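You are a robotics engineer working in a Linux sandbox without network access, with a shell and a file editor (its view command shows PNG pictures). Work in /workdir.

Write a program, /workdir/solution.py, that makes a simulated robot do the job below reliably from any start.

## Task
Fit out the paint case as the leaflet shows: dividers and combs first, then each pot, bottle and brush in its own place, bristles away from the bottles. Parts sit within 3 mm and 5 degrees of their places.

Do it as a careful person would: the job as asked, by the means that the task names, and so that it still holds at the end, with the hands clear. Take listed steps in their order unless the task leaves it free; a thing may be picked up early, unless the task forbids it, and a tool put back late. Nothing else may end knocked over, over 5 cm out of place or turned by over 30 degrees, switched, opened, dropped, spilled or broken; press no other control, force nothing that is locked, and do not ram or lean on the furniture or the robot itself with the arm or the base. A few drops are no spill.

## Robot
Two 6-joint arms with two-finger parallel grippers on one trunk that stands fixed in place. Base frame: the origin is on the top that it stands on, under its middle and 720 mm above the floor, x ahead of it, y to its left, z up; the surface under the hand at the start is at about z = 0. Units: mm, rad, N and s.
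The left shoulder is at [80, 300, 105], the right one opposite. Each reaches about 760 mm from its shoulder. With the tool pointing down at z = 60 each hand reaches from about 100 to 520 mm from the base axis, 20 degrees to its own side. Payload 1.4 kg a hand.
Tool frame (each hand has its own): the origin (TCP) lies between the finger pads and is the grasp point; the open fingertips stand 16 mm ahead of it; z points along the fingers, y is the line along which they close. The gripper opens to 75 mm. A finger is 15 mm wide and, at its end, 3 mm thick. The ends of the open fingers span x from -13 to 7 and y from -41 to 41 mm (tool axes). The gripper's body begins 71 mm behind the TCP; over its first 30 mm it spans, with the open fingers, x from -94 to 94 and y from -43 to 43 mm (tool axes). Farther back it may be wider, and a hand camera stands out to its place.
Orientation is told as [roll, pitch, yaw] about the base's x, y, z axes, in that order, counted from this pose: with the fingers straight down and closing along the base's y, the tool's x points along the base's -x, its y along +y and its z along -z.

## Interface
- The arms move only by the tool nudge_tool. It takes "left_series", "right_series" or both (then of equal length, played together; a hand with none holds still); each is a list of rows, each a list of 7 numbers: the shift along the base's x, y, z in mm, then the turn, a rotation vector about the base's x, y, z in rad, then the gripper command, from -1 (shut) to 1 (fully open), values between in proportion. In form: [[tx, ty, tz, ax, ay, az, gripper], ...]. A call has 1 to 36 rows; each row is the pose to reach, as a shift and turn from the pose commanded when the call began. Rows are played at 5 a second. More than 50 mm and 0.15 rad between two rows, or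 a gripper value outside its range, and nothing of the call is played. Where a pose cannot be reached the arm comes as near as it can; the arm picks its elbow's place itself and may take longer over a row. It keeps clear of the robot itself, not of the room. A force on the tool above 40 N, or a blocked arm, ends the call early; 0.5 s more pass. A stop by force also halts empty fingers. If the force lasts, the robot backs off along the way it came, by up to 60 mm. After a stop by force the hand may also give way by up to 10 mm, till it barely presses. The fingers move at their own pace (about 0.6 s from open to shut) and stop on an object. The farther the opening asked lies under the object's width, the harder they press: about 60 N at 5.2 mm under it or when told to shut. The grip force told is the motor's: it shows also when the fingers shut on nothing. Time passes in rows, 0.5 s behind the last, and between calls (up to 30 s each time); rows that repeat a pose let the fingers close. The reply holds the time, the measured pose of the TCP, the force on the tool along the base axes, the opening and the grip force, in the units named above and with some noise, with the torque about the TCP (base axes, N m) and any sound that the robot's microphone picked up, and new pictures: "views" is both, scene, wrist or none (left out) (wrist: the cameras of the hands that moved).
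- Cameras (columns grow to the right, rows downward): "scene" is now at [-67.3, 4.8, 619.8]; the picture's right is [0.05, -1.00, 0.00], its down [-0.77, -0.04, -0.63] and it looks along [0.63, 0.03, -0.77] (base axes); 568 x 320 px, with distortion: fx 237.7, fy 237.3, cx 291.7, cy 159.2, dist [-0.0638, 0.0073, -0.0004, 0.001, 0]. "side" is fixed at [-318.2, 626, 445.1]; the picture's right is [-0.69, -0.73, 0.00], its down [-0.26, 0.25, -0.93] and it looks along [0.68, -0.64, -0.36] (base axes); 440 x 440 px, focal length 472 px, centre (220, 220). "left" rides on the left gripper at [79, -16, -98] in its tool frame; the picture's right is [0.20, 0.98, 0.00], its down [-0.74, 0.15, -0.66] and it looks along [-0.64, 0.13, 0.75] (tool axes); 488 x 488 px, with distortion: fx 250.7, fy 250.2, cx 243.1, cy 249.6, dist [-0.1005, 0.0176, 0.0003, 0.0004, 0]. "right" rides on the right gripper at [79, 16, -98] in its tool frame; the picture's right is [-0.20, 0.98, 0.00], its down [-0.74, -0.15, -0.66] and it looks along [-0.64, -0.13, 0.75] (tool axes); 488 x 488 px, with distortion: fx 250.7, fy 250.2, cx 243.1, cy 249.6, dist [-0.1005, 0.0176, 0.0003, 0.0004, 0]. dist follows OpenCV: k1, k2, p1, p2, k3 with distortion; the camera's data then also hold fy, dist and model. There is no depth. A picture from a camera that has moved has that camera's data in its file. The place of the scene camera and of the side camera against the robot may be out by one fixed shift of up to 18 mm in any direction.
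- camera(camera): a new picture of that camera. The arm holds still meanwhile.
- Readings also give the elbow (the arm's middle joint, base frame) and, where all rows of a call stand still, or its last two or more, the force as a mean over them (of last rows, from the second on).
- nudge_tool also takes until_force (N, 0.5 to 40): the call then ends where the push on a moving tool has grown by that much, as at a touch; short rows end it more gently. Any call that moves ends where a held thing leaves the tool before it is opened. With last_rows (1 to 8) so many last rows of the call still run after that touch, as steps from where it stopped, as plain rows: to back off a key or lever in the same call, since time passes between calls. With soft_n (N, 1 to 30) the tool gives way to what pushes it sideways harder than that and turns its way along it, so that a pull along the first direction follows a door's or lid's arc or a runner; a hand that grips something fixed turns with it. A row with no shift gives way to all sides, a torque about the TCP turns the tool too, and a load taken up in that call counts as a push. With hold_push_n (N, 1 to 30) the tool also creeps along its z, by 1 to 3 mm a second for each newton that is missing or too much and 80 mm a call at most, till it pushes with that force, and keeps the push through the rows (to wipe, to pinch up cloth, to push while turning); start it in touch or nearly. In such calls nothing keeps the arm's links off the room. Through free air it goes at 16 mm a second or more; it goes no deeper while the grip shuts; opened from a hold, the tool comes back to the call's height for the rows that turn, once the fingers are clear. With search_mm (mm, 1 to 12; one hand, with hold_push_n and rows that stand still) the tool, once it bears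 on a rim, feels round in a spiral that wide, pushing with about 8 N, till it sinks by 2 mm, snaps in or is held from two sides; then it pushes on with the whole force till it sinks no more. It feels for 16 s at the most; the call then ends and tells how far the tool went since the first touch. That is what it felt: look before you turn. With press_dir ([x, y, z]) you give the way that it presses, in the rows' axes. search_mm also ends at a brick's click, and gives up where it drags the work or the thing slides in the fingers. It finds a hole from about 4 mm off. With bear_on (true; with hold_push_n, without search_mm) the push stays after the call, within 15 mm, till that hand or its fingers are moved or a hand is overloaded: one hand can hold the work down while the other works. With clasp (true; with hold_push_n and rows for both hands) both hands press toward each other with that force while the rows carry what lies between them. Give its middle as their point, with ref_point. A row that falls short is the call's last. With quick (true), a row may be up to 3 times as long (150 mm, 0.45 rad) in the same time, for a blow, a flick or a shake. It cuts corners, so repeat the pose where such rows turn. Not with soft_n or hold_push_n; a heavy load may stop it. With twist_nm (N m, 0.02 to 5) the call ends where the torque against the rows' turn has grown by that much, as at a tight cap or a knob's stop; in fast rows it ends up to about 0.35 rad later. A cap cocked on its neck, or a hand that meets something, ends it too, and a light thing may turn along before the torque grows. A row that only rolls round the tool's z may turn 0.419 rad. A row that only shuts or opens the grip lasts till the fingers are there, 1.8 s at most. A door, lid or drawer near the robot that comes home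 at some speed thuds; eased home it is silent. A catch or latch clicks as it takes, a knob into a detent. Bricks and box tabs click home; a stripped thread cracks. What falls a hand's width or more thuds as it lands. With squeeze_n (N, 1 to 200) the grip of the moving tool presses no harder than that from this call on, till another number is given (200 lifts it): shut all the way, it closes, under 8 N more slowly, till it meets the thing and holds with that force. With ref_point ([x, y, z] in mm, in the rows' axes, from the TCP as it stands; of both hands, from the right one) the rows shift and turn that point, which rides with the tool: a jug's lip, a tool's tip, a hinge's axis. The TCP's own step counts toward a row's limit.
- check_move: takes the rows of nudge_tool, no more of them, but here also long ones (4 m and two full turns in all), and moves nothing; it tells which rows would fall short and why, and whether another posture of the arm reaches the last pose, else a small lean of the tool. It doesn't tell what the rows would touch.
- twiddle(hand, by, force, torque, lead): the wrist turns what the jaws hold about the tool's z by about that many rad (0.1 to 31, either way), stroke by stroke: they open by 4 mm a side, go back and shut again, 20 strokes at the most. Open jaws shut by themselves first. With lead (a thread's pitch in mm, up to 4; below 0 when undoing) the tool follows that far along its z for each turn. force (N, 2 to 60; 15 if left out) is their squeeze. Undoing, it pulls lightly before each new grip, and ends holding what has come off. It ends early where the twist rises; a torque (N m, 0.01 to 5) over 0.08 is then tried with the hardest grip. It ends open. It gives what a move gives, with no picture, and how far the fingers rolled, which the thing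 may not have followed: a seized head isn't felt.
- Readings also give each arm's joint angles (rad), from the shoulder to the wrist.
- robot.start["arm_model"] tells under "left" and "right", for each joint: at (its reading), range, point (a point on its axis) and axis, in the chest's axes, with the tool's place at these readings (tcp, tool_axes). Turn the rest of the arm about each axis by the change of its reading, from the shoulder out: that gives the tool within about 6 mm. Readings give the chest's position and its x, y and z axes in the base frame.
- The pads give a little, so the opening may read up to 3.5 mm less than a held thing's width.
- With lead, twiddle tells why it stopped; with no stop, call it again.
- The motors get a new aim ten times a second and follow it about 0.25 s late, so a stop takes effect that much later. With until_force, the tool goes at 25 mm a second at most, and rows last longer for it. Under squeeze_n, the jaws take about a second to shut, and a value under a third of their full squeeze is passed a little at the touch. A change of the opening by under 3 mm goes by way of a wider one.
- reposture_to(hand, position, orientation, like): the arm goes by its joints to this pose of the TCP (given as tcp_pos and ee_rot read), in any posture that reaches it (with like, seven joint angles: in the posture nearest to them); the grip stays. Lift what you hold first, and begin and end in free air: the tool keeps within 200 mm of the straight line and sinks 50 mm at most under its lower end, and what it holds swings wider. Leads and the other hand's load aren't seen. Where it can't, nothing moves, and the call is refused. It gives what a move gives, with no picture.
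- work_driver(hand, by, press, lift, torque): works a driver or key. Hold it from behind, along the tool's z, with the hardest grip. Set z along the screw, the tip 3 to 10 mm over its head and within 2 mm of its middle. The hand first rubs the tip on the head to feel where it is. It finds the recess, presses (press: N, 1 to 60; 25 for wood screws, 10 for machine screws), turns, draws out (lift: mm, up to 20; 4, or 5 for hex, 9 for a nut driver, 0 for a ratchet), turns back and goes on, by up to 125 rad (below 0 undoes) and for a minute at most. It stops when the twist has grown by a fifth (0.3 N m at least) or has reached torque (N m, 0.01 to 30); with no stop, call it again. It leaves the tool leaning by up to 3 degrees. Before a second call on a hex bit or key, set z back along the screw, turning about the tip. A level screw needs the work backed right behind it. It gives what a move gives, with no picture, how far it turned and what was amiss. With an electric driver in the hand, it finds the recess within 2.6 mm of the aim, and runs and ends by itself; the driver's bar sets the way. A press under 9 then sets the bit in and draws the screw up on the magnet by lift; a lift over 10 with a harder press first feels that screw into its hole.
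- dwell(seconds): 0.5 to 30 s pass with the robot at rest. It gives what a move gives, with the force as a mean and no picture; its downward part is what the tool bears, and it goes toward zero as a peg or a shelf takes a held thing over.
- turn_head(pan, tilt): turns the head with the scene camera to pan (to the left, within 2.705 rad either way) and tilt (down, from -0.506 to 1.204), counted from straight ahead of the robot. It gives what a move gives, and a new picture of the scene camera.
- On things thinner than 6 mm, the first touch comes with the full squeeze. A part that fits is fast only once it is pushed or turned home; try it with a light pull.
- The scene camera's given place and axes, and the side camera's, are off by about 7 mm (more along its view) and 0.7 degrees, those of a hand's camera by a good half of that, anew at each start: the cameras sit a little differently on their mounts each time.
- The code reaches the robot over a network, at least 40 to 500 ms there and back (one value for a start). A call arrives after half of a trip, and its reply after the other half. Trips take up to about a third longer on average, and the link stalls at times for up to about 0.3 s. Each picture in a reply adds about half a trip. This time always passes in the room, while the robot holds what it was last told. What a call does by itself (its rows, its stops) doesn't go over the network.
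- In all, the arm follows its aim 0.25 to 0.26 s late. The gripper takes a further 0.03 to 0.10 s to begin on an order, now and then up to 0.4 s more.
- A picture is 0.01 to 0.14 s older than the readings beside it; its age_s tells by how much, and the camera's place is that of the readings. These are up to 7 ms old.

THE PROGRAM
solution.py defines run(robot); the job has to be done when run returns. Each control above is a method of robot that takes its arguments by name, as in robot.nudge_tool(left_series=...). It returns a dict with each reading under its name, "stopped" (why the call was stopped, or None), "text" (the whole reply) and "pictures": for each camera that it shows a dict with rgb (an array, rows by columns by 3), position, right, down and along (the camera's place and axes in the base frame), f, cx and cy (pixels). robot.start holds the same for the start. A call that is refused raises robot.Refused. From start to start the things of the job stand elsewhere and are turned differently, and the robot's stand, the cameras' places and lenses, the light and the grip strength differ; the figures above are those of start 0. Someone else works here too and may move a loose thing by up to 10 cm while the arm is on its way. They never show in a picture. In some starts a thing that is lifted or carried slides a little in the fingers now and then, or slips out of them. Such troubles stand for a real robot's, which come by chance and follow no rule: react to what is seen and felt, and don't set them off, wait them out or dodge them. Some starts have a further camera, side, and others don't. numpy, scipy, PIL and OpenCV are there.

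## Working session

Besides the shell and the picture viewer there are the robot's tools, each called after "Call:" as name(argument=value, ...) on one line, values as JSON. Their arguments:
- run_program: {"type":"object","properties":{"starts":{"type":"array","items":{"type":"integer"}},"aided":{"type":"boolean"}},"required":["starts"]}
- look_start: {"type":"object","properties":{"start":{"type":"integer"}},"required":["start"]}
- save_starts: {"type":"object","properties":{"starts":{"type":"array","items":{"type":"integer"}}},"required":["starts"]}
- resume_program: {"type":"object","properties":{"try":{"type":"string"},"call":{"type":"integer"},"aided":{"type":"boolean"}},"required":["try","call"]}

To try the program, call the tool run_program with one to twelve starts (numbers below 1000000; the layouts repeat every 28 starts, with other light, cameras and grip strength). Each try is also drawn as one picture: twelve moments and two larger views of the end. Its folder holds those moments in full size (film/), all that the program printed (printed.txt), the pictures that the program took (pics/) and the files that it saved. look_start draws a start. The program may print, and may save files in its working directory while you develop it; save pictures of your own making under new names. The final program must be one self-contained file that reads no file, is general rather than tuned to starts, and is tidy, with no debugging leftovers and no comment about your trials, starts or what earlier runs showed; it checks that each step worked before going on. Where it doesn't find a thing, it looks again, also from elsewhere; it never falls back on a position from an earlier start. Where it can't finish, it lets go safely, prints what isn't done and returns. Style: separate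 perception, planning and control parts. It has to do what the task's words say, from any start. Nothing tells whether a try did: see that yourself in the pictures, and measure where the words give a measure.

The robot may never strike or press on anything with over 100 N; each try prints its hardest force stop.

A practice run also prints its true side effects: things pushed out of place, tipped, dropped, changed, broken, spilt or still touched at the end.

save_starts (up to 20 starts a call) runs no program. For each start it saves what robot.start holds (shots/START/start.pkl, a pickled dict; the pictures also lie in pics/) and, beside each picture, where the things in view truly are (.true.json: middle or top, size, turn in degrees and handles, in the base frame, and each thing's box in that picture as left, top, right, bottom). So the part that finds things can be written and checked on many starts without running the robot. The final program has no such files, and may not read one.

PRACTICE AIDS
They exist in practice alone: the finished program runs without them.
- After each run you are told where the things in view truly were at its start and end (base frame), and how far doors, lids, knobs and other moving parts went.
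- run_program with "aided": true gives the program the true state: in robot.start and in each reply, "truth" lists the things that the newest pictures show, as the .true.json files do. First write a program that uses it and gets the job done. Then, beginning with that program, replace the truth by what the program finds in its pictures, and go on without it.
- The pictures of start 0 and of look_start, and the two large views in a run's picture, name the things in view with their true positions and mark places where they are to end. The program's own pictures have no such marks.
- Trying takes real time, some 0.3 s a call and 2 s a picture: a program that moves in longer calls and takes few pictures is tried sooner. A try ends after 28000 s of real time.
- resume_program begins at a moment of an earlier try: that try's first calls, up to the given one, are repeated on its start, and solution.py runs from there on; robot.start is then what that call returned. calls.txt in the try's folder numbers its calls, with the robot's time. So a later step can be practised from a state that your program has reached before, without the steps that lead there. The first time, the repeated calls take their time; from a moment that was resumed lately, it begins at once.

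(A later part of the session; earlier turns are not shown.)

View /workdir/v/a.png

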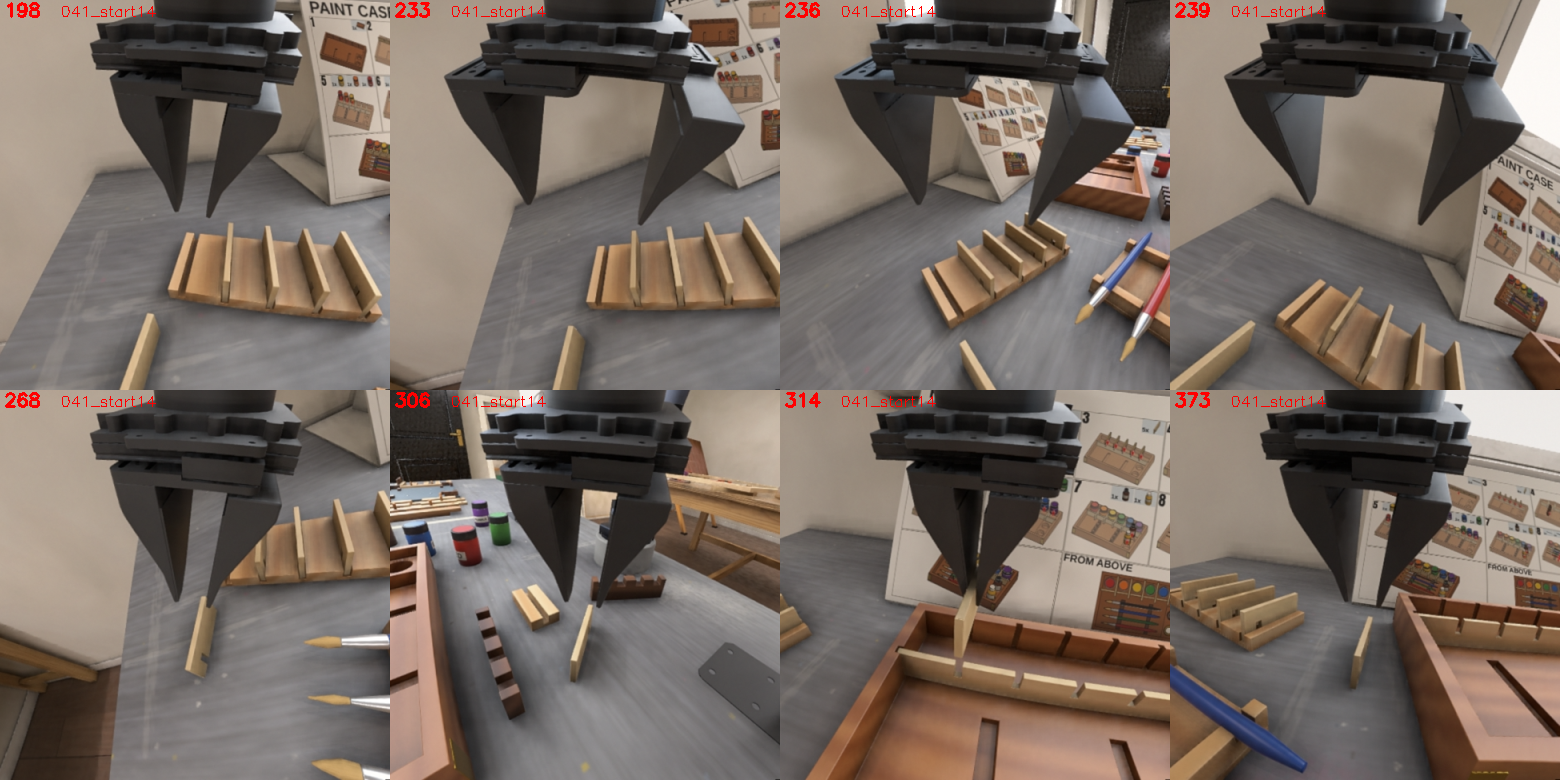

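```bash
cd /workdir; wc -l src/*; cat dev/build.sh; cat src/80_job.py
```

```text
   190 src/10_geometry.py
   166 src/20_shapes.py
   199 src/30_models.py
   222 src/40_view.py
   374 src/45_locate.py
    69 src/50_calibration.py
   198 src/55_world.py
   545 src/60_planning.py
   179 src/70_control.py
   587 src/80_job.py
    10 src/90_run.py
  2739 total
#!/bin/bash
# dev/build.sh [experiment file]; without one: the final program
cd /workdir
if [ -z "$1" ]; then cat src/*.py | grep -vE '^\s*(note|checkpoint)\(' > solution.py; else cat src/*.py dev/hooks.py "$1" > solution.py; fi
python -c "compile(open('/workdir/solution.py').read(),'s','exec')" && wc -l solution.py


# =============================================================================
# The job
# =============================================================================

ATTEMPTS = 7
GOOD, TOLERABLE = 1.5, 2.2  # mm from the place; a degree of tilt counts as 0.7 mm


def nearest(poses, pose):
    return min(poses, key=lambda other: norm(difference(other, pose) * (1, 1, 1, 100, 100, 100)))


def parked(arm):
    return norm(arm.q - PARKED) < 0.2


def misfit(error):
    return max(norm(error[:3]), 0.7 * np.degrees(norm(error[3:])))


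class Job:
    def __init__(self, robot):
        self.robot, self.world = robot, World()
        self.arms = [Arm(robot, hand) for hand in HANDS]
        self.arms[0].other, self.arms[1].other = self.arms[::-1]

    # ---- getting about

    def load_of(self, arm):
        return next(iter(self.world.contents(arm)), None)

    def move(self, arm, q, alone=True):
        """Takes an arm to a posture by a clear way. As a rule it is out over the table alone."""
        other, load = arm.other, self.load_of(arm)
        if alone:
            self.park(other)
        room = Room(self.world, arm, arm.opening, load, load and load.seat, other=(other.q, other.width))
        route = plan_route(room, q)
        if route is None:
            raise Trouble(f"there is no clear way for the {arm.hand} arm")
        arm.travel(route)

    def park(self, arm):
        if parked(arm):
            return
        if self.world.case.known:
            self.move(arm, PARKED, alone=False)
        else:
            arm.travel([np.r_[q, TUCKED[1:]] for q in (arm.q[0], -1.6)] + [PARKED])

    def withdraw(self, arm):
        """Takes a hand, with what it still holds, up and out of the work."""
        load = self.load_of(arm)
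        if load and arm.width < load.span(load.grip) - 3.6:
            self.note_drop(load)
        elif load:
            height = RIM + 15 - apply(load.pose, load.bulk)[:, 2].min()
            if height > 0:
                arm.work(raised(arm.pose, height), pace=6)
        if not self.load_of(arm) and (arm.pose[2, 3] < 110 or not (parked(arm) or parked(arm.other))):
            arm.open_to(max(arm.opening, 20))
            arm.back_off(LOOK_BACK)

    def note_drop(self, part):
        """A part that has left the fingers is likeliest in its place, where it came from, or under the hand."""
        print(f"The {part.name} slipped out of the fingers.")
        below, part.tumbled = levelled(part.pose, part.rest), True
        for holder, seat in ((self.world.case, part.place), part.origin, (None, below)):
            part.holder, part.seat, part.sure = holder, seat, False
            if norm(difference(part.pose, below)[:2]) < 25:
                break

    # ---- getting to know the table and the arms

    def survey(self):
        """Looks for the missing things with the head's camera, with the arms out of its sight."""
        for arm in self.arms:
            self.park(arm)
        for pan, tilt in ((0, 1.0), (0.5, 0.95), (-0.5, 0.95)):
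            if self.world.missing():
                picture = self.robot.turn_head(pan=pan, tilt=tilt)["pictures"]["scene"]
                view = View(picture, camera_pose(picture))
                robot = [solid for arm in self.arms for solid in arm.solids(arm.q, arm.width)]
                self.world.survey(view.covered([(TRUNK, SAME), *robot]))

    def views_of(self, points, count, distance=220):
        """Views of some points from well above, from the free hand that is best placed."""
        arms = [arm for arm in self.arms if not self.load_of(arm)]
        arm = min(arms, key=lambda arm: abs(norm(points.mean(0) - arm.base) - 300) + 20 * min(1, -arm.q[0]))
        for q in viewpoints(self.world, arm, points, count, distance):
            arm.opening = FULL_OPENING
            self.move(arm, q)
            yield arm.look()

    def sweep(self, thing, first=(300, 0)):
        """Looks for a thing with the hands' cameras, patch by patch, outward from a point."""
        world = self.world
        right, left = world.area[1]
        for patch in sorted(grid((150, 400), np.arange(right + 120, left, 190)), key=lambda patch: norm(patch - first)):
            points = grid(*(np.linspace(*span, 4) for span in square(patch, 200)), [10])
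            if thing.tumbled:
                world.make_out(list(self.views_of(points, 3)), thing, square(patch, 400))
            else:
                sighting = best_of([world.seek(world.amid(view, thing), thing, world.area)
                                    for view in self.views_of(points, 1)])
                if striking(sighting):
                    world.stand_up(thing, sighting.pose)
            if thing.known:
                note("swept", thing.name, thing.pose[:3, 3])
                return

    def calibrate(self, arm, doubt):
        world, case = self.world, self.world.case
        for _ in range(3):
            shots, sightings = [], []
            for q in viewpoints(world, arm, apply(case.pose, CASE.edge_points[::20]), 6, 230):
                self.move(arm, q)
                shots.append((arm.picture(), arm.q))
            arm.calibration.mount = mount = fit_mount([picture for picture, _ in shots], FULL_OPENING, arm.hand)
            for picture, q in shots:
                tool = arm.calibration.tool(q)
                view = View(picture, tool @ mount, [(gripper_shape(FULL_OPENING), tool)])
                sighting = locate(view, CASE, case.pose, (20, 20, 15, 0.05, 0.05, 0.05))
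                if sighting.edges > 0.7:
                    sightings.append((q, inverse(view.pose) @ sighting.pose))
            while len(sightings) >= 4:
                pose, misfits = arm.calibration.learn(sightings, case.pose, doubt)
                note("calibrated", arm.hand, len(sightings), misfits, arm.calibration.offsets * 57, difference(case.pose, pose)[[0, 1, 5]])
                if misfits.max() < 5:
                    world.correct(pose)
                    case.sure = True
                    return
                del sightings[misfits.argmax()]
            self.park(arm)
            arm.calibration, doubt = Calibration(arm.hand), (15, 15, 0.02)
            case.seat = None
            self.survey()
            if not case.known:
                break
        raise Trouble(f"the {arm.hand} hand's camera doesn't find the case")

    def prepare(self):
        """Finds the case, learns the arms' errors on it, and sees all other things from close by."""
        world = self.world
        for search in (self.survey, self.survey, lambda: self.sweep(world.case)):
            if not world.case.known:
                search()
        if not world.case.known:
            raise Trouble("the case is nowhere to be seen")
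        if not world.leaflet.known:  # even so, the arms keep out of the room behind the case
            world.leaflet.put(planar(*world.case.pose[:2, 3]) @ planar(115, -30))
        first, second = self.arms if world.case.pose[1, 3] > 0 else self.arms[::-1]
        self.calibrate(second, (15, 15, 0.02))
        self.calibrate(first, (2, 2, 0.005))
        checkpoint("calibrated")
        others = [thing for thing in world.standing() if thing not in (world.case, world.leaflet)]
        self.check_on(sorted(others, key=lambda thing: norm(thing.pose[:3, 3] - first.base) if thing.known else np.inf))

    # ---- looking

    def sight(self, view, thing, widely=False):
        """Finds a thing that rests on the table, with what it holds, in a view from a hand."""
        world, view = self.world, self.world.amid(view, thing)
        sighting = slid(view, thing, locate(view, world.assembly(thing), *at_rest(thing, thing.pose)))
        if thing.kind == "pot" and sighting.pose is not None:
            flipped = sighting.pose @ twist(np.r_[0, 0, 0, np.pi * X], thing.shape.middle)
            other_way = locate(view, thing.shape, flipped, IN_PLACE)
            sighting = other_way if other_way.score > sighting.score + 0.2 else sighting
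        if convincing(sighting) and not thing.sure and not world.possible(thing, sighting.pose):
            sighting = NOTHING
        if widely or not convincing(sighting) and not thing.tumbled:
            sighting = best_of([sighting, world.seek(view, thing, square(thing.pose[:2, 3], 300))])
        if convincing(sighting):
            thing.put(nearest(turned(thing, [sighting.pose]), thing.pose))
        return convincing(sighting)

    def locate_held(self, view, part, pose, doubt):
        """The sighting of a part in its holder."""
        view = view.behind([(self.world.assembly(part.holder, part), part.holder.pose)])
        return slid(view, part, locate(view, part.shape, pose, doubt))

    def sight_held_by(self, view, part):
        """Finds a part in its holder, whose pose the view has just shown."""
        in_case = part.holder is self.world.case
        least = 0.75 if part.flat and not in_case else 0  # an empty slot in a rack looks much like a divider
        for doubt in (IN_PLACE if in_case else IN_SLOT, NEAR_PLACE)[:2 - part.tumbled]:
            sighting = self.locate_held(view, part, part.pose, doubt)
            if convincing(sighting) and sighting.edges > least:
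                part.put(sighting.pose, part.holder)
                return True
        return False

    def sight_in_hand(self, view, part):
        """Finds the part between the fingers, where it may have slid. The colours behind it would mislead."""
        axes = [0, 2, 1, 3, 5, 4] if part.by_edges(part.grip) else range(6)
        loosely, tightly = np.take(IN_HAND, axes), np.take(AS_GRIPPED, axes)
        sighting = locate(view, part.shape, part.pose, loosely, tint=0)
        if sighting.pose is not None and misfit(difference(part.pose, sighting.pose)) > 2.8:
            again = [locate(view, part.shape, pose, doubt, tint=0)
                     for pose, doubt in ((part.pose, tightly), (part.pose, loosely), (sighting.pose, loosely))]
            sighting = max([sighting, *again], key=lambda sighting: sighting.edges)
        if sighting.edges > 0.6:
            part.put(sighting.pose, part.holder)
        return sighting.edges > 0.6

    def look_over(self, thing):
        """Looks from well above for a thing near where it should be."""
        world, views = self.world, []
        corners = np.vstack(world.assembly(thing).corner_sets)
        around = apply(thing.pose, corners[thinned(len(corners), 40)])
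        for view in self.views_of(around + 80 * thing.tumbled * circle(len(around)), 3):
            views.append(view)
            held = thing.holder and self.sight(view, thing.holder) and self.sight_held_by(view, thing)
            if held or not (thing.holder or thing.tumbled) and self.sight(view, thing, widely=True):
                if thing is world.brush_rack:
                    world.sort_brushes(view)
                thing.sure = True
                return True
        if thing.kind:
            before, thing.tumbled = thing.tumbled, True
            thing.sure = world.make_out(views, thing, square(thing.pose[:2, 3], 400))
            thing.tumbled = thing.sure or before
            note("made out", thing.name, thing.sure, apply(thing.pose, thing.shape.middle), thing.pose[:3, 2])
        return thing.sure

    def find(self, thing):
        """Makes sure of a thing: looks for it near where it should be, and then all over the table."""
        before, thing.sure = (thing.holder, thing.seat), False
        if thing.known and self.look_over(thing):
            return
        first = thing.pose[:2, 3] if thing.known else (300, 0)
        for search in (self.survey, self.survey, lambda: self.sweep(thing, first)):
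            self.world.forget(thing)
            search()
            if thing.known and self.look_over(thing):
                return
        thing.holder, thing.seat = before
        thing.tumbled = bool(thing.kind)
        self.world.decoys.clear()
        raise Impasse(f"the {thing.name} is nowhere to be seen")

    def check_on(self, things):
        """Makes sure of things that aren't needed yet."""
        for thing in things:
            try:
                self.find(thing)
            except Trouble as trouble:
                print(f"For now, {trouble}.")

    # ---- picking up and setting down

    def face(self, part):
        """Brings a hand before the part and sees it from there. Gives the plan for its move."""
        world = self.world
        for _ in range(8):
            for thing in (part.holder, part):
                if thing and not thing.sure:
                    self.find(thing)
                    self.check_on(world.touched_by(thing) if thing.tumbled else [])
            for arm in self.arms:
                if arm.snags or arm.other.snags:  # the robot will be asked about stances: no arm may be in their way
                    self.park(arm)
            base, before = part.holder or part, part.pose
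            plan, opening = plan_transfer(world, self.arms, part)
            note("plan", part.name, plan.arm and plan.arm.hand, plan.cost, plan.relay, opening, plan.arm and difference(SAME, plan.grip @ frame(rotation=POINTING_DOWN)))
            if plan.arm is None:
                base.sure = part.sure = False
                raise Impasse(f"the {part.name} is out of reach")
            arm = plan.arm
            arm.opening = opening
            self.move(arm, arm.joints(backed_off(plan.source @ plan.grip, LOOK_BACK)))
            view = arm.look()
            if not self.sight(view, base) and not base.tumbled:
                base.sure = False
            elif part.holder and not self.sight_held_by(view, part):
                part.sure = False
            else:
                source = nearest(turned(part, [part.pose]), before) @ inverse(before) @ plan.source
                if norm(difference(source, plan.source) * (1, 1, 1, 50, 50, 50)) < 14:
                    if arm.admits(arm.q, arm.joints(source @ plan.grip)):
                        return plan._replace(source=source)
                    note("not admitted", arm.q)
                    arm.snags.append(arm.q)
        raise Trouble(f"the {part.name} can't be made out")

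    def take(self, arm, part, pose, grip):
        """Shuts the fingers on a part that has this pose. They draw it to their middle."""
        opening, span = arm.opening, part.span(grip)
        note("at grip", difference(pose @ grip, arm.pose) * DEG)
        arm.open_to(0)
        note("width", arm.width, difference(pose @ grip, arm.pose) * DEG)
        if not -3.6 < arm.width - span < 2:
            arm.open_to(min(opening + max(0, arm.width - span), FULL_OPENING))
            part.sure = not part.tumbled
            raise Trouble(f"the {part.name} wasn't gripped")
        seat = inverse(arm.pose) @ pose
        part.holder, part.grip, part.tumbled = arm, grip, False
        part.seat = frame(seat[:3, 3] - (apply(seat, grip[:3, 3]) @ Y) * Y, grip[:3, :3].T)

    def pick(self, part):
        plan = self.face(part)
        arm, tool = plan.arm, plan.source @ plan.grip
        tips = apply(tool, np.vstack(gripper_shape(arm.opening).corner_sets))
        above_foot = tips[:, 2].min() - apply(part.pose, part.bulk)[:, 2].min()
        if above_foot < 7 and not part.holder:
            arm.settle(backed_off(tool, 45), raised(tool, 7))
            arm.lower(tool, most=8 if above_foot < 2.5 else 2)
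        else:
            arm.settle(backed_off(tool, 45), tool)
        part.origin = part.holder, part.seat
        self.take(arm, part, plan.source, plan.grip)
        if not plan.relay:
            part.place = nearest(turned(part, [part.place]), inverse(self.world.case.pose) @ plan.target)
        arm.glide(raised(arm.pose, LIFT))
        return plan

    def hand_over(self, part, pose, grip):
        """Holds a part out in a pose, and has the other hand take it."""
        giver, taker, opening = part.holder, part.holder.other, part.span(part.grip) + part.gap
        self.move(giver, giver.joints(pose @ inverse(part.seat)))
        self.sight_in_hand(giver.look(), part)
        taker.opening = part.width + part.gap
        for aside in (0, 30, -30):
            self.move(taker, taker.joints(part.pose @ grip @ frame((0, aside, -LOOK_BACK))), alone=False)
            view = taker.look().behind(giver.solids(giver.q, giver.width))
            sighting = locate(view, part.shape, part.pose, IN_OTHER_HAND, tint=0)
            note("other hand", sighting.edges, sighting.score)
            if sighting.edges > 0.65:
                break
        else:
            raise Trouble(f"the {taker.hand} hand's camera doesn't find the {part.name}")
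        tool = sighting.pose @ grip
        taker.settle(backed_off(tool, 45), tool)
        self.take(taker, part, sighting.pose, grip)
        giver.open_to(opening)
        giver.back_off(LOOK_BACK)
        self.reconsider(part)

    def let_go(self, part, pose, holder):
        arm = part.holder
        arm.open_to(part.span(part.grip) + 0.75 * part.gap)
        part.put(pose, holder)
        arm.back_off(LOOK_BACK)

    def set_down(self, part, pose):
        """Brings a held part to rest on the table."""
        if pose is None:
            raise Trouble(f"there is no room to set the {part.name} down")
        arm = part.holder
        self.move(arm, arm.joints(raised(pose @ inverse(part.seat), LIFT)))
        self.sight_in_hand(arm.look(), part)
        tool = pose @ inverse(part.seat)
        arm.settle(raised(tool, 8), within=(4, 4, 4))
        arm.lower(tool, most=17)
        self.let_go(part, frame((*part.pose[:2, 3], pose[2, 3]), pose[:3, :3]), None)

    # ---- fitting

    def holding(self, part, pose):
        """The tool's pose that gives the held part a pose in the case."""
        return self.world.case.pose @ pose @ inverse(part.seat)

    def line_up(self, part):
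        """Holds the part over its place, and sees both in one picture."""
        arm, case, height = part.holder, self.world.case, 0
        for _ in range(4):
            hover = raised(over(part, part.place), height)
            expected = self.holding(part, hover)
            self.move(arm, arm.joints(expected))
            view = arm.look()
            in_hand, case.sure = self.sight_in_hand(view, part), self.sight(view, case)
            if not (in_hand and case.sure):
                height = 30 - height
            elif norm(difference(expected, self.holding(part, hover))[:3]) < 10:
                return
        raise Trouble(f"the {part.name} can't be lined up with its place")

    def follow(self, part):
        """Sees whether a long part has turned in the fingers, as it does without force where an end is blocked."""
        view, seat = part.holder.look().behind([(CASE, self.world.case.pose)]), part.seat
        if self.sight_in_hand(view, part) and norm(rotvec(part.seat @ inverse(seat))) < 0.02:
            part.seat = seat

    def insert(self, part):
        arm, case = part.holder, self.world.case
        first, *steps = way_in(part, part.place, side_of(arm, case.pose @ part.place))
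        start, aside = first.poses[0], planar(*part.trim)
        at_mouth = self.holding(part, aside @ start)
        arm.settle(raised(at_mouth, 10), at_mouth, within=(1.3, 1.3, 3), tries=4)
        note("  over", apply(inverse(case.pose) @ part.pose, first.mark) - apply(start, first.mark))
        for step in steps:
            goal = step.poses[-1]
            for shift in (SAME, *step.shifts):
                poses = step.poses if shift is SAME else (start, *step.poses)
                arm.work(*(self.holding(part, shift @ aside @ pose) for pose in poses))
                if part.kind == "long":
                    self.follow(part)
                miss = apply(inverse(case.pose) @ part.pose, step.mark) - apply(goal, step.mark)
                note("  step", [s is step for s in steps].index(True), miss, "slack", step.slack, difference(case.pose @ goal, part.pose)[3:] * 57)
                if miss[2] < step.slack:
                    start, aside = goal, between(SAME, shift, 0.6) @ aside
                    break
            else:
                raise Trouble(f"the {part.name} doesn't go in")
        self.bring_home(part, aside)

    def bring_home(self, part, aside):
        """Pushes a tight part down where it went in. A loose one is centred just clear of what it will rest on."""
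        arm = part.holder
        home = self.holding(part, (planar(*part.trim) if part.loose else aside) @ part.place)
        if part.kind == "pot":
            arm.settle(raised(home, 1.2), within=(0.9, 1.1, 3), tries=7)
        elif part.kind == "brush":
            home[2, 3] = max(home[2, 3], arm.pose[2, 3])  # it has touched down already
            arm.settle(raised(home, 1.2), within=(4, 0.7, 3.5), tries=7)
        else:
            arm.lower(home)
        height = arm.pose[2, 3] - home[2, 3]
        note("  home", height, difference(self.world.case.pose @ part.place, part.pose) * DEG)
        if height > 6:
            raise Trouble(f"the {part.name} sticks")

    # ---- checking

    def measure(self, view, part):
        """The motion from a part's place to where a view of the case shows it, or None."""
        case = self.world.case
        if not self.sight_held_by(view, part):
            return None
        middle = frame(part.shape.middle)
        error = difference(part.place @ middle, part.seat @ middle)
        if part.loose and abs(error[2]) < 4 and misfit(error) < 7:
            seated = self.locate_held(view, part, case.pose @ part.place, SEATED)
            if seated.edges > 0.5:
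                error = difference(part.place @ middle, inverse(case.pose) @ seated.pose @ middle)
        note("  measured", part.name, error * DEG)
        return error

    def view_from_aside(self, arm):
        """A view from a hand that has just let go, from beside where it stands."""
        room, aside = Room(self.world, arm, arm.opening), np.sign(CAMERA_MOUNT[arm.hand][1, 3])
        for shift in (45 * aside, -75 * aside):
            q = arm.calibration.joints(arm.pose @ frame((0, shift, -10)))
            if strain(q) < np.inf and room.at(q) > 12:
                self.move(arm, q)
                break
        return arm.look()

    def inspect(self, part, views=()):
        """Sees whether a part sits in its place. While that is in doubt, more views are taken."""
        case, errors = self.world.case, []
        part.fitted = False
        for view in itertools.chain(views, self.views_of(apply(case.pose @ part.place, part.bulk), 3, 170)):
            error = self.measure(view, part) if self.sight(view, case) else None
            if error is not None:
                errors.append(error)
                if misfit(np.median(errors, 0)) < GOOD or len(errors) == 3:
                    break
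        if not errors:
            part.sure = False
            raise Trouble(f"the {part.name} doesn't show in its place")
        error = np.median(errors, 0)
        note("inspected", part.name, error * DEG)
        if misfit(error) > TOLERABLE:
            if part.loose and misfit(error) < 6:
                part.trim = np.clip(part.trim - 0.4 * error[:2] * (part.round, 1), -3, 3)
            raise Trouble(f"the {part.name} isn't in its place")
        part.seat, part.fitted = part.place, True

    def review(self):
        """Looks over the whole case. Gives the pots and brushes that may have been disturbed."""
        case = self.world.case
        errors = {part: [] for part in self.world.parts if part.fitted and part.loose}
        for view in self.views_of(apply(case.pose, CASE.edge_points[::20]), 2, 200):
            for part in errors if self.sight(view, case) else ():
                error, part.seat = self.measure(view, part), part.place
                errors[part] += [] if error is None else [error]
        return [part for part, seen in errors.items() if not seen or misfit(np.mean(seen, 0)) > TOLERABLE]

    # ---- the order of work

    def reconsider(self, part):
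        """Chooses anew how to stand at the place of a held part; where no stance will do, sets the part down."""
        arm = part.holder
        target = MovePlanner(self.world, [arm], part).fitting(arm, part.grip)[1]
        if target is None:
            self.set_down(part, plan_setting_down(self.world, part))
        else:
            part.place = inverse(self.world.case.pose) @ target

    def attempt(self, part):
        """One try at fitting a part, from wherever it is."""
        world = self.world
        if not world.case.sure:
            self.find(world.case)
        if part.holder is world.case and part.fitted:
            return self.inspect(part)
        if part.holder in self.arms:
            self.reconsider(part)
        for _ in range(5):
            if part.holder not in self.arms:
                places = world.free_places(part)
                part.place = nearest(places, part.place) if part.holder is world.case else places[0]
                plan = self.pick(part)
                if plan.onward is not None:
                    self.hand_over(part, plan.target, plan.onward)
                elif plan.relay:
                    self.set_down(part, plan.target)
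        arm = part.holder
        if arm not in self.arms:
            raise Trouble(f"the {part.name} can't be brought within reach of its place")
        self.line_up(part)
        checkpoint("lined up " + part.name)
        self.insert(part)
        self.let_go(part, world.case.pose @ part.place, world.case)
        self.inspect(part, [self.view_from_aside(arm)])

    def recover(self, regrip):
        """Clears up after a failed try: the hands come out of the work, and may set down what they hold."""
        for arm in self.arms:
            arm.relax()
            self.withdraw(arm)
        for part in self.world.parts:
            if part.holder in self.arms and regrip:
                self.set_down(part, plan_setting_down(self.world, part))

    def persist(self, step):
        """Carries out a step, and begins it anew once or twice if need be."""
        for _ in range(2):
            try:
                return step()
            except Trouble as trouble:
                print(f"Once more, as {trouble}.")
                self.recover(regrip=False)
        return step()

    def fit(self, part):
        """Fits a part, in several tries if need be, and gives their troubles. Some tries begin with a new grip."""
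        troubles = []
        while len(troubles) < ATTEMPTS and sum(isinstance(trouble, Impasse) for trouble in troubles) < 2:
            try:
                if troubles:
                    self.recover(regrip=len(troubles) in (2, 4, 6))
                self.attempt(part)
                break
            except (Trouble, self.robot.Refused) as trouble:
                troubles.append(trouble)
                print(f"Try {len(troubles)}: {trouble}.")
                note("TROUBLE", part.name, trouble)
                for arm in self.arms if part.holder is not self.world.case else ():
                    arm.snags.append(arm.q)
        else:
            part.fitted = False
            self.persist(lambda: self.recover(regrip=True))
        for arm in self.arms:
            arm.snags.clear()
        checkpoint("done " + part.name)
        return troubles

    def work(self):
        """Goes through the leaflet's steps. A step is only begun when the one before is complete."""
        for kinds in (["long"], ["short", "comb"], ["pot", "bottle", "brush"]):
            parts = [part for part in self.world.parts if part.kind in kinds]
            for part in parts * 3:
                if not part.fitted:
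                    self.fit(part)
            if not all(part.fitted for part in parts):
                return
        for _ in range(3):
            troubles = [trouble for part in self.persist(self.review) for trouble in self.fit(part)]
            if not troubles:
                return

    def finish(self):
        """Sets down what is still held, takes the hands clear, and tells how things stand."""
        for regrip in (True, True, False):
            try:
                self.recover(regrip)
                for arm in self.arms:
                    self.park(arm)
                break
            except (Trouble, self.robot.Refused) as trouble:
                print(f"At the end, {trouble}.")
        undone = [part.name for part in self.world.parts if not part.fitted]
        print(f"Not done: {', '.join(undone)}." if undone else "The paint case is fitted out.")
```

```bash
cd /workdir; cat src/55_world.py; sed -n 1,199p src/30_models.py
```

```text
# =============================================================================
# Perception: what stands where
# =============================================================================

AREA = ((-20, 620), (-650, 900))
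WORKPLACE = 490  # how far it reaches to either side of the case
ANY_BRUSH = brush_shape()


def convincing(sighting):
    """Whether a sighting from a hand's camera can be acted on."""
    return sighting.edges > 0.55 and sighting.score > 1.1 or sighting.edges > 0.67 and sighting.score > 0.8


def striking(sighting):
    """Whether it is good enough for a thing that might be anywhere."""
    return sighting.edges > 0.7 and sighting.score > 1.45


def at_rest(thing, pose):
    """How a thing would rest near a pose, and the doubt about that. A part may be lodged any way up."""
    if thing.round and pose[2, 2] < 0.95:
        pose = pose @ planar(0, 0, np.arctan2(-pose[2, 1], -pose[2, 0]))
    for attitude in thing.attitudes:
        resting = thing.resting(attitude, *apply(pose, thing.shape.middle)[:2], heading(pose @ inverse(attitude)))
        gaps = apply(pose, thing.shape.corners) - apply(resting, thing.shape.corners)
        if not thing.kind or gaps[:, 2].mean() < 9 and norm(gaps - gaps.mean(0)).max() < 6:
            return resting, resting_doubt(thing, attitude)
    return pose, fallen_doubt(thing)


class World:
    """All that is known of the things."""

    def __init__(self):
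        self.case, self.leaflet = Thing("case", CASE), Thing("leaflet", LEAFLET_ROOM)
        self.stand, self.rack = Thing("stand", STAND, 2), Thing("divider rack", RACK, 2)
        self.brush_rack = Thing("brush rack", BRUSH_RACK)
        self.parts, self.decoys = leaflet_parts(), []
        self.area, self.bounds = AREA, [(TRUNK, SAME), (WALL, SAME)]
        self.things = [self.case, self.leaflet, self.rack, self.stand, self.brush_rack, *self.parts]
        for kind, holder, seats in (("long", self.stand, [planar(0, 0, 0, 5)]), ("brush", self.brush_rack, BRUSH_SEATS),
                                    ("short", self.rack, [planar(0, y, 0, 5) for y in RACK_SLOTS])):
            for part, seat in zip(self.of_kind(kind), seats):
                part.holder, part.seat, part.sure = holder, seat, True

    def of_kind(self, kind):
        return [part for part in self.parts if part.kind == kind]

    def contents(self, holder):
        return [part for part in self.parts if part.holder is holder]

    def assembly(self, thing, without=None):
        """The shape of a thing with all that it holds. The order of the brushes on their rack is left open."""
        members = [(ANY_BRUSH if thing is self.brush_rack else part.shape, part.seat)
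                   for part in self.contents(thing) if part is not without]
        return Group([(thing.shape, SAME), *members]) if members else thing.shape

    def solids(self, without=()):
        without = list(without)
        return [(thing.shape, thing.pose) for thing in self.things if thing.known and thing not in without]

    def standing(self):
        return [thing for thing in self.things if thing.holder is None]

    def settled(self, thing):
        """The things that are sure, apart from one and what it holds."""
        return [other for other in self.things
                if other.known and thing not in (other, other.holder) and (other.holder or other).sure]

    def touched_by(self, fallen):
        """The other loose parts that a fallen one may have struck."""
        bulk = apply(fallen.pose, fallen.bulk)
        return [part for part in self.parts if part is not fallen and part.known and not part.holder
                and part.shape.distance(apply(inverse(part.pose), bulk)).min() < 20]

    def possible(self, thing, pose):
        """Whether a thing in this pose would be within the workplace, rest on something, and stick into nothing."""
        def gaps(points):
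            solids = [(other.shape, inverse(other.pose)) for other in self.settled(thing)]
            return np.min([points[:, 2] + 4.5, *(shape.distance(apply(back, points)) for shape, back in solids)], 0)

        middle = thing.shape.middle
        core = apply(pose, middle + (thing.bulk - middle) * (0.9, 0.2 if thing.flat else 0.8, 0.8))
        within_area = all(low < at < high for at, (low, high) in zip(apply(pose, middle), self.area))
        resting = not thing.kind or gaps(apply(pose, thing.bulk)).min() < 14
        return within_area and resting and any(np.mean(gaps(core + up * Z) < -1.5) < 0.15 for up in (0, 5))

    def amid(self, view, thing):
        """A view in which all that is sure may hide a thing. If that has tumbled, their edges don't count."""
        result = view.behind([(other.shape, other.pose) for other in self.settled(thing)])
        if not thing.tumbled:
            return result
        for other in self.settled(thing):
            if not other.holder and norm(other.pose[:3, 3] - view.eye) < 360 + other.shape.radius:
                shape = self.assembly(other, thing)
                seen = locate(view, shape, other.pose, SETTLED)
                if seen.edges > 0.5:
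                    points, directions = visible_edges(view, shape, seen.pose)
                    result = result.without_edges(apply(seen.pose, points), directions @ seen.pose[:3, :3].T)
        return result.covered(view.blinds)

    def seek(self, view, thing, area):
        """The best sighting of a thing at rest anywhere in an area of the table."""
        solids = [(other.shape, other.pose) for other in self.settled(thing) if other is not self.case]
        clues = view.covered(solids + [(LEAFLET, self.leaflet.pose)] if self.leaflet.known else solids)
        sightings = [seen for attitude in thing.attitudes[:1 + thing.tumbled]
                     for seen in hunt(view, clues, self.assembly(thing), thing, area, attitude)]
        return best_of([seen for seen in sightings if seen.pose is not None and self.possible(thing, seen.pose)])

    def make_out(self, views, part, area):
        """Finds a part that may lie any way up in an area. At least two of the views have to agree on its pose."""
        if len(views) < 2:
            return False
        views, found = [self.amid(view, part) for view in views], []
        hints = [seen.pose for seen in (self.seek(view, part, area) for view in views) if seen.pose is not None]
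        for pose in Swarm([view.covered([(LEAFLET, self.leaflet.pose)]) for view in views], part, area).poses(hints):
            sightings = [fit(view, part.shape, pose, np.array(AGREED), 1, np.zeros(6)) for view in views]
            supports = [support(view, part.shape, seen.pose) if seen.colour > 0.1 else 0
                        for view, seen in zip(views, sightings)]
            note("  swarm", apply(pose, part.shape.middle), pose[:3, 2], np.round(supports), np.array([s.colour for s in sightings]), self.possible(part, pose))
            if sorted(supports)[-2] > 25 and sum(supports) > 80 and self.possible(part, pose):
                found.append((sum(supports) + 100 * part.round * sum(seen.colour for seen in sightings), pose))
        if found:
            part.put(max(found, key=lambda row: row[0])[1])
        return bool(found)

    def survey(self, view):
        """Looks for the things that aren't known in a picture from the head."""
        for shape, pose in self.decoys:
            view.cover(shape, pose)
        for thing in self.things:
            if thing.known:
                view.cover(LEAFLET if thing is self.leaflet else thing.shape, thing.pose)
        later = {"bottle": 1, "comb": 2}
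        for thing in sorted(self.missing(), key=lambda thing: later.get(thing.kind, 0)):
            if thing is not self.leaflet:
                shape, sighting = self.assembly(thing), self.seek(view, thing, self.area)
            elif self.case.known:
                poses = [self.case.pose @ planar(135, y) for y in (0, -60)]
                shape, sighting = LEAFLET, best_of([locate(view, LEAFLET, pose, BEHIND_CASE) for pose in poses])
            else:
                continue
            if sighting.score > 1.15:
                note("found", thing.name, sighting.pose[:3, 3], sighting.edges, sighting.score)
                self.stand_up(thing, sighting.pose)
                view.cover(shape, sighting.pose)

    def stand_up(self, thing, pose):
        """Notes a thing as resting on the table; of a rack's two turns, the one that faces away from the robot."""
        pose = at_rest(thing, pose)[0]
        thing.put(pose @ planar(0, 0, np.pi) if thing is self.rack and pose[0, 0] < 0 else pose)
        if thing is self.case:
            self.area = AREA[0], about(pose[1, 3], 2 * WORKPLACE)
            self.bounds = [(TRUNK, SAME), (WALL, SAME), (NEXT_DOOR, planar(*pose[:2, 3]))]

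    def forget(self, thing):
        """Notes that a thing isn't where it was thought to be."""
        if thing.known and not thing.holder:
            self.decoys.append((self.assembly(thing), thing.pose))
        thing.holder = thing.seat = None

    def sort_brushes(self, view):
        """Tells by their colours where the brushes lie on their rack, and which way round."""
        rack, brushes = self.brush_rack, self.contents(self.brush_rack)
        flip = twist(np.array([0, 0, 0, 0, 0, np.pi]), BRUSH_RACK.middle)
        jitter = RANDOM.normal(size=(100, 6)) * (3, 1, 1, 0, 0, 0.01)

        def merit(brush, seat):
            pattern = Pattern(view, brush.shape, rack.pose @ seat)
            return sum(pattern.score(jitter, 0)).max() if pattern.enough else 0.0

        options = {(brush, k): max(((merit(brush, way), way) for way in (seat, flip @ BRUSH_SEATS[-1 - k])),
                                   key=lambda option: option[0])
                   for brush in brushes for k, seat in enumerate(BRUSH_SEATS)}
        order = max(itertools.permutations(range(len(BRUSH_SEATS)), len(brushes)),
                    key=lambda slots: sum(options[pair][0] for pair in zip(brushes, slots)))
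        for pair in zip(brushes, order):
            pair[0].seat = options[pair][1]
        note("brushes", order, np.array([[options[b, y][0] for y in range(4)] for b in brushes]).ravel(), [b.seat[0, 0] for b in brushes])

    def free_places(self, part):
        taken = [other.place for other in self.contents(self.case) if other is not part]
        return [place for place in part.places if all(norm((place - other)[:3, 3]) > 1 for other in taken)]

    def missing(self):
        return [thing for thing in self.standing() if not thing.known]

    def correct(self, case):
        """Moves all that stands on the table along with a better pose of the case."""
        change = case @ inverse(self.case.pose)
        change = frame(apply(change, self.case.pose[:3, 3]) - self.case.pose[:3, 3])
        for thing in self.standing():
            if thing.known:
                thing.put(change @ thing.pose)
        self.case.put(case)

# =============================================================================
# Geometry: the things of the job, and the robot's bulk
# =============================================================================

ANY = (-200, 200)
RIM, FLOOR, GROOVE_FLOOR, BLOCK_TOP = 44.0, 12.0, 5.0, 30.0
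LONG_SLOT = 36.8
CROSS_SLOTS = (90, 45, 0, -45, -90)
GROOVES = (60, -35)
POT_CELLS = {"red": 113.6, "orange": 67.5, "yellow": 22.5, "green": -22.5, "blue": -67.5, "purple": -113.6}
BOTTLE_HOLES = {"brown": -8.1, "oil": -59.1}
BRUSH_NOTCHES = {"black": 3, "blue": -21, "green": -45, "red": -69}
HANDLE = (-95, 44)  # the coloured length of a brush


def about(middle, width):
    return middle - width / 2, middle + width / 2


def square(middle, width):
    """An area of the table, as ((x0, x1), (y0, y1))."""
    return about(middle[0], width), about(middle[1], width)


def post(*levels):
    """An upright convex body from (x, y, z, radius) levels."""
    return np.vstack([(x, y, z) + radius * circle(12) for x, y, z, radius in levels])


CASE = Blocks([[(-95, 95), (-145, 145), (0, RIM)]],
              [[(-85, 85), (-88, 135), (FLOOR, 60)], [(17.8, 85), (-135, 135), (FLOOR, 60)],
               [(-85, 85), (-135, 135), (BLOCK_TOP, 60)], [about(LONG_SLOT, 5.8), (-139.4, 139.4), (FLOOR, 60)],
               *[[(17.8, 89.4), about(y, 5.8), (FLOOR, 60)] for y in CROSS_SLOTS],
               *[[(-81.4, 15.4), about(y, 12.8), (GROOVE_FLOOR, 60)] for y in GROOVES]],
              [(x, -111, BLOCK_TOP, 16.6) for x in BOTTLE_HOLES.values()]).painted("red wood")
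LONG_DIVIDER = Blocks([[(-139, 139), (-2.5, 2.5), (0, 30)]],
                      [[about(x, 5.8), ANY, (14.6, 60)] for x in CROSS_SLOTS]).painted("pale wood")
SHORT_DIVIDER = Blocks([[(-33.5, 33.5), (-2.5, 2.5), (0, 30)]],
                       [[about(-18.5, 5.8), ANY, (-9, 15.4)]], spacing=2).painted("pale wood")
COMB = Blocks([[(-48, 48), (-6, 6), (0, 30)]],
              [[about(x, 11), ANY, (21, 60)] for x in (-36, -12, 12, 36)], spacing=2.5).painted("dark wood")
STAND = Blocks([[(-30, 30), (-16, 16), (0, 13.5)]], [[ANY, (-3.4, 3.4), (5, 60)]]).painted("pale wood")
RACK_SLOTS = (72, 36, 0, -36, -72)
RACK = Blocks([[(-32, 32), (-84, 84), (0, 13.5)]],
              [[ANY, about(y, 6.8), (5, 60)] for y in RACK_SLOTS]).painted("wood")
BRUSH_SEATS = [planar(2.9, y, 0, 20) for y in (-54, -18, 18, 54)]
BRUSH_RACK = Blocks([[(-58.3, 41.5), (-68, 68), (0, 5)], *[[about(x, 10), (-68, 68), (0, 20)] for x in (-53.3, 36.5)]],
                    [[ANY, about(seat[1, 3], 10), (15.6, 60)] for seat in BRUSH_SEATS]).painted("wood")


def pot_shape(colour):
    shape = Turned([[(17.2, 0), (18.1, 2.5), (18.1, 41), (17.7, 43)], [(17.7, 43), (17.7, 55.5), (14.8, 56.4)]],
                   [(17.3, 0.4), (17.72, 43.3), (17.8, 55.5), (14.87, 56.45)])
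    shape.twins = list(POT_CELLS)
    return shape.painted(lambda x, y, z: colour if z < 42 or np.hypot(x, y) < 14 else "black" if z > 44 else "")


def bottle_shape(colour, cap):
    shape = Turned([[(15.2, 0), (16.1, 2.5), (16.1, 50), (7.6, 60)], [(10.4, 60), (10.4, 74)]],
                   [(15.4, 0.4), (10.45, 60.2), (10.5, 73.8)])
    return shape.painted(lambda x, y, z: cap if z > 61 else colour if z < 52 else "")


def brush_shape(colour=""):
    """Its axis is x, with the bristles towards +x."""
    neck = {"red": 1.4, "blue": 3.4, "black": 4.1}.get(colour, 2.8)
    shape = Turned([[(1.9, -95), (4.25, -72), (4.3, 49), (neck, 70)], [(neck, 70), (neck + 0.75, 78), (0.55, 95)]],
                   [(1.9, -95), (4.35, 44), (neck, 70)], turn=rot(np.pi / 2 * Y))
    return shape.painted(lambda x, y, z: colour if x < 42 else "pale wood" if 72 < x < 88 else "")


def leaflet_shape():
    """The leaning sheet, with the origin under the middle of its foot."""
    sheet = Blocks([[(0, 1.5), (-210, 210), (0, 297)]], spacing=8).painted("white")
    return Group([(sheet, frame(rotation=rot(0.436 * Y)))])


LEAFLET = leaflet_shape()
LEAFLET_ROOM = Solid([[(x, y, z) for y in (-210, 210) for x, z in ((0, 0), (126, 270), (200, 0), (200, 270))]])

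FINGER_LEVELS = ((15.5, -4, 2.6), (-12, -26, 7.4), (-50, -48, 24), (-62, -52, 26))  # z, far x, thickness
FINGERS = {side: Solid([[(x, side * y, z) for z, far, thick in levels for x in (far, 7) for y in (0, thick)]
                        for levels in (FINGER_LEVELS[:2], FINGER_LEVELS[1:])]) for side in (-1, 1)}
PALM = Solid([grid((-90, 9), (-48, 48), (-60, -85)), post((-44, 0, -85, 34), (-44, 0, -195, 34))])
TRUNK = Solid([post((0, 0, 0, 52), (0, 0, 50, 52), (0, 0, 105, 36)), post((0, 0, 100, 24), (-130, 0, 560, 24)),
               *[post((60, y, 0, 38), (60, y, 60, 38)) for y in (-300, 300)],
               *[grid((24, 96), about(y, 202), (0, 3)) for y in (-300, 300)]])
PLINTHS = Solid([grid((24, 96), about(y, 202), (0, 45)) for y in (-300, 300)])  # the robot keeps its hands out
WALL = Solid([grid((660, 900), (-900, 900), (0, 900))])
NEXT_DOOR = Solid([grid((80, 400), (-1200, -610), (0, 280))])  # the next workplace's leaflet, from the case
SHOULDER, SHOULDER_ROOM = ({hand: Solid([post((60, y, 45, 55 + gap), (60, y, 165 + gap, 60 + gap))])
                            for hand, y in zip(HANDS, (300, -300))} for gap in (-6, 22))


def gripper_shape(opening):
    fingers = [(shape, frame(side * opening / 2 * Y)) for side, shape in FINGERS.items()]
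    return Group([*fingers, (PALM, SAME)])


def arm_solids(hand, q, tool, opening):
    """The links, the camera and the gripper of an arm, each with its pose."""
    joints = chain(q, hand)[1]
    ball = np.vstack([np.eye(3), -np.eye(3), unit(grid(*[(-1, 1)] * 3))])
    links = Solid([np.vstack([a + 48 * ball, b + 48 * ball]) for a, b in zip(joints[:4], joints[1:])])
    camera = Solid([np.vstack([end + 22 * ball for end in (CAMERA_MOUNT[hand][:3, 3], -110 * Z)])])
    return [(links, SAME), (camera, tool), *((shape, tool @ pose) for shape, pose in gripper_shape(opening).members)]


LYING = frame(rotation=rot(np.pi / 2 * Y))
ROLLED = [frame(rotation=rot(quarters * np.pi / 2 * X)) for quarters in (0, 1, -1, 2)]


class Thing:
    """Something on the table. Its seat is its pose in its holder (a thing or an arm), or in the world.

    It is sure once it has been seen from close by, till something tells otherwise.
    A part that has tumbled may lie any way up, and on anything.
    """

    def __init__(self, name, shape, turns=1, kind=""):
        self.name, self.shape, self.turns, self.kind = name, shape, turns, kind
        self.symmetries = [planar(0, 0, 2 * np.pi * k / turns) for k in range(turns)]
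        if kind == "brush":
            self.symmetries = [frame(rotation=rot(roll * X)) for roll in (0, 0.2, -0.2, 0.4, -0.4)]
        self.round, self.flat = turns > 2, kind in ("long", "short", "comb")
        self.attitudes = ROLLED if self.flat else [SAME, LYING][:1 + self.round]  # in which it can rest
        self.rest, self.bulk = -shape.corners[:, 2].min(), shape.cloud(8)
        self.holder = self.seat = None
        self.sure = self.tumbled = False

    @property
    def known(self):
        return self.seat is not None and (self.holder is None or self.holder.known)

    @property
    def pose(self):
        return self.seat if self.holder is None else self.holder.pose @ self.seat

    def resting(self, attitude, x, y, yaw):
        """Its pose as it rests on the table in an attitude, with its middle over (x, y)."""
        centred = attitude @ frame(-self.shape.middle)
        return planar(x, y, yaw, -apply(centred, self.shape.corners)[:, 2].min()) @ centred

    def fallen(self, pose):
        """Whether, in this pose, it is a part that doesn't stand upright on the table."""
        return bool(self.kind) and (pose[2, 2] < 0.95 or pose[2, 3] > self.rest + 9)

    def put(self, pose, holder=None):
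        self.holder, self.seat = holder, pose if holder is None else inverse(holder.pose) @ pose


class Part(Thing):
    """A thing to be fitted.

    places: its pose in the case, or several to choose from. width: between the fingers, as it goes in.
    grips: the points at which it may be gripped, with their costs.
    mouth: the height in the case of its origin as it begins to enter its place.
    """

    def __init__(self, name, kind, shape, places, turns, width, grips, mouth):
        super().__init__(name, shape, turns, kind)
        self.places, self.width, self.grips, self.mouth = places, width, grips, mouth
        self.gap = 10 if kind == "brush" else 14  # how much wider the fingers are as they come for it
        self.loose = kind in ("pot", "brush")  # its place leaves it more room than the job does
        self.place, self.fitted = places[0], False
        self.grip = None  # the tool's pose in its frame, as planned
        self.origin = None, None  # the holder and the seat that it was taken from
        self.trim = np.zeros(2)  # how far beside its place to aim

    def by_edges(self, grip):
        """Whether a grip takes the part by its top and its bottom."""
        return bool(self.flat or self.round) and abs(grip[2, 1]) > 0.7

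    def span(self, grip):
        """Its width between the fingers."""
        return self.shape.size[2] if self.by_edges(grip) else self.width


def leaflet_parts():
    """The parts in the order of the leaflet's steps."""
    across = np.pi / 2
    along_handle = {(x, 0, z): cost + 2.5 * (z > 8) for x, cost in ((-10, 0), (14, 0.2), (-32, 0.8)) for z in (8, 13)}
    parts = [Part("long divider", "long", LONG_DIVIDER, [planar(LONG_SLOT, 0, across, FLOOR)], 2, 5,
                  {(x, 0, 28): 0.6 * (abs(x) > 45) for x in (-22.5, 22.5, -67.5, 67.5)}, RIM)]
    parts += [Part(f"short divider {k + 1}", "short", SHORT_DIVIDER,
                   [planar(LONG_SLOT + 18.5, y, 0, FLOOR) for y in CROSS_SLOTS], 1, 5, {(3, 0, 29): 0}, RIM)
              for k in range(5)]
    parts += [Part(f"comb {k + 1}", "comb", COMB, [planar(-33, y, 0, GROOVE_FLOOR) for y in GROOVES], 2, 12,
                   {(0, 0, 26): 0}, FLOOR) for k in range(2)]
    parts += [Part(f"{colour} pot", "pot", pot_shape(colour), [planar(62.1, y, 0, FLOOR)], 24, 36,
                   {(0, 0, 56): 0, (0, 0, 47): 0.8}, RIM)
              for colour, y in POT_CELLS.items()]
    parts += [Part(f"{colour} bottle", "bottle", bottle_shape(colour, cap), [planar(x, -111, 0, FLOOR)], 24, 32,
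                   {(0, 0, 50): 0}, BLOCK_TOP) for (colour, x), cap in zip(BOTTLE_HOLES.items(), ("black", "white"))]
    parts += [Part(f"{colour} brush", "brush", brush_shape(colour), [planar(x, 23.5, across, 30.4)], 1, 8.8,
                   along_handle, 37.0) for colour, x in BRUSH_NOTCHES.items()]
    return parts
```

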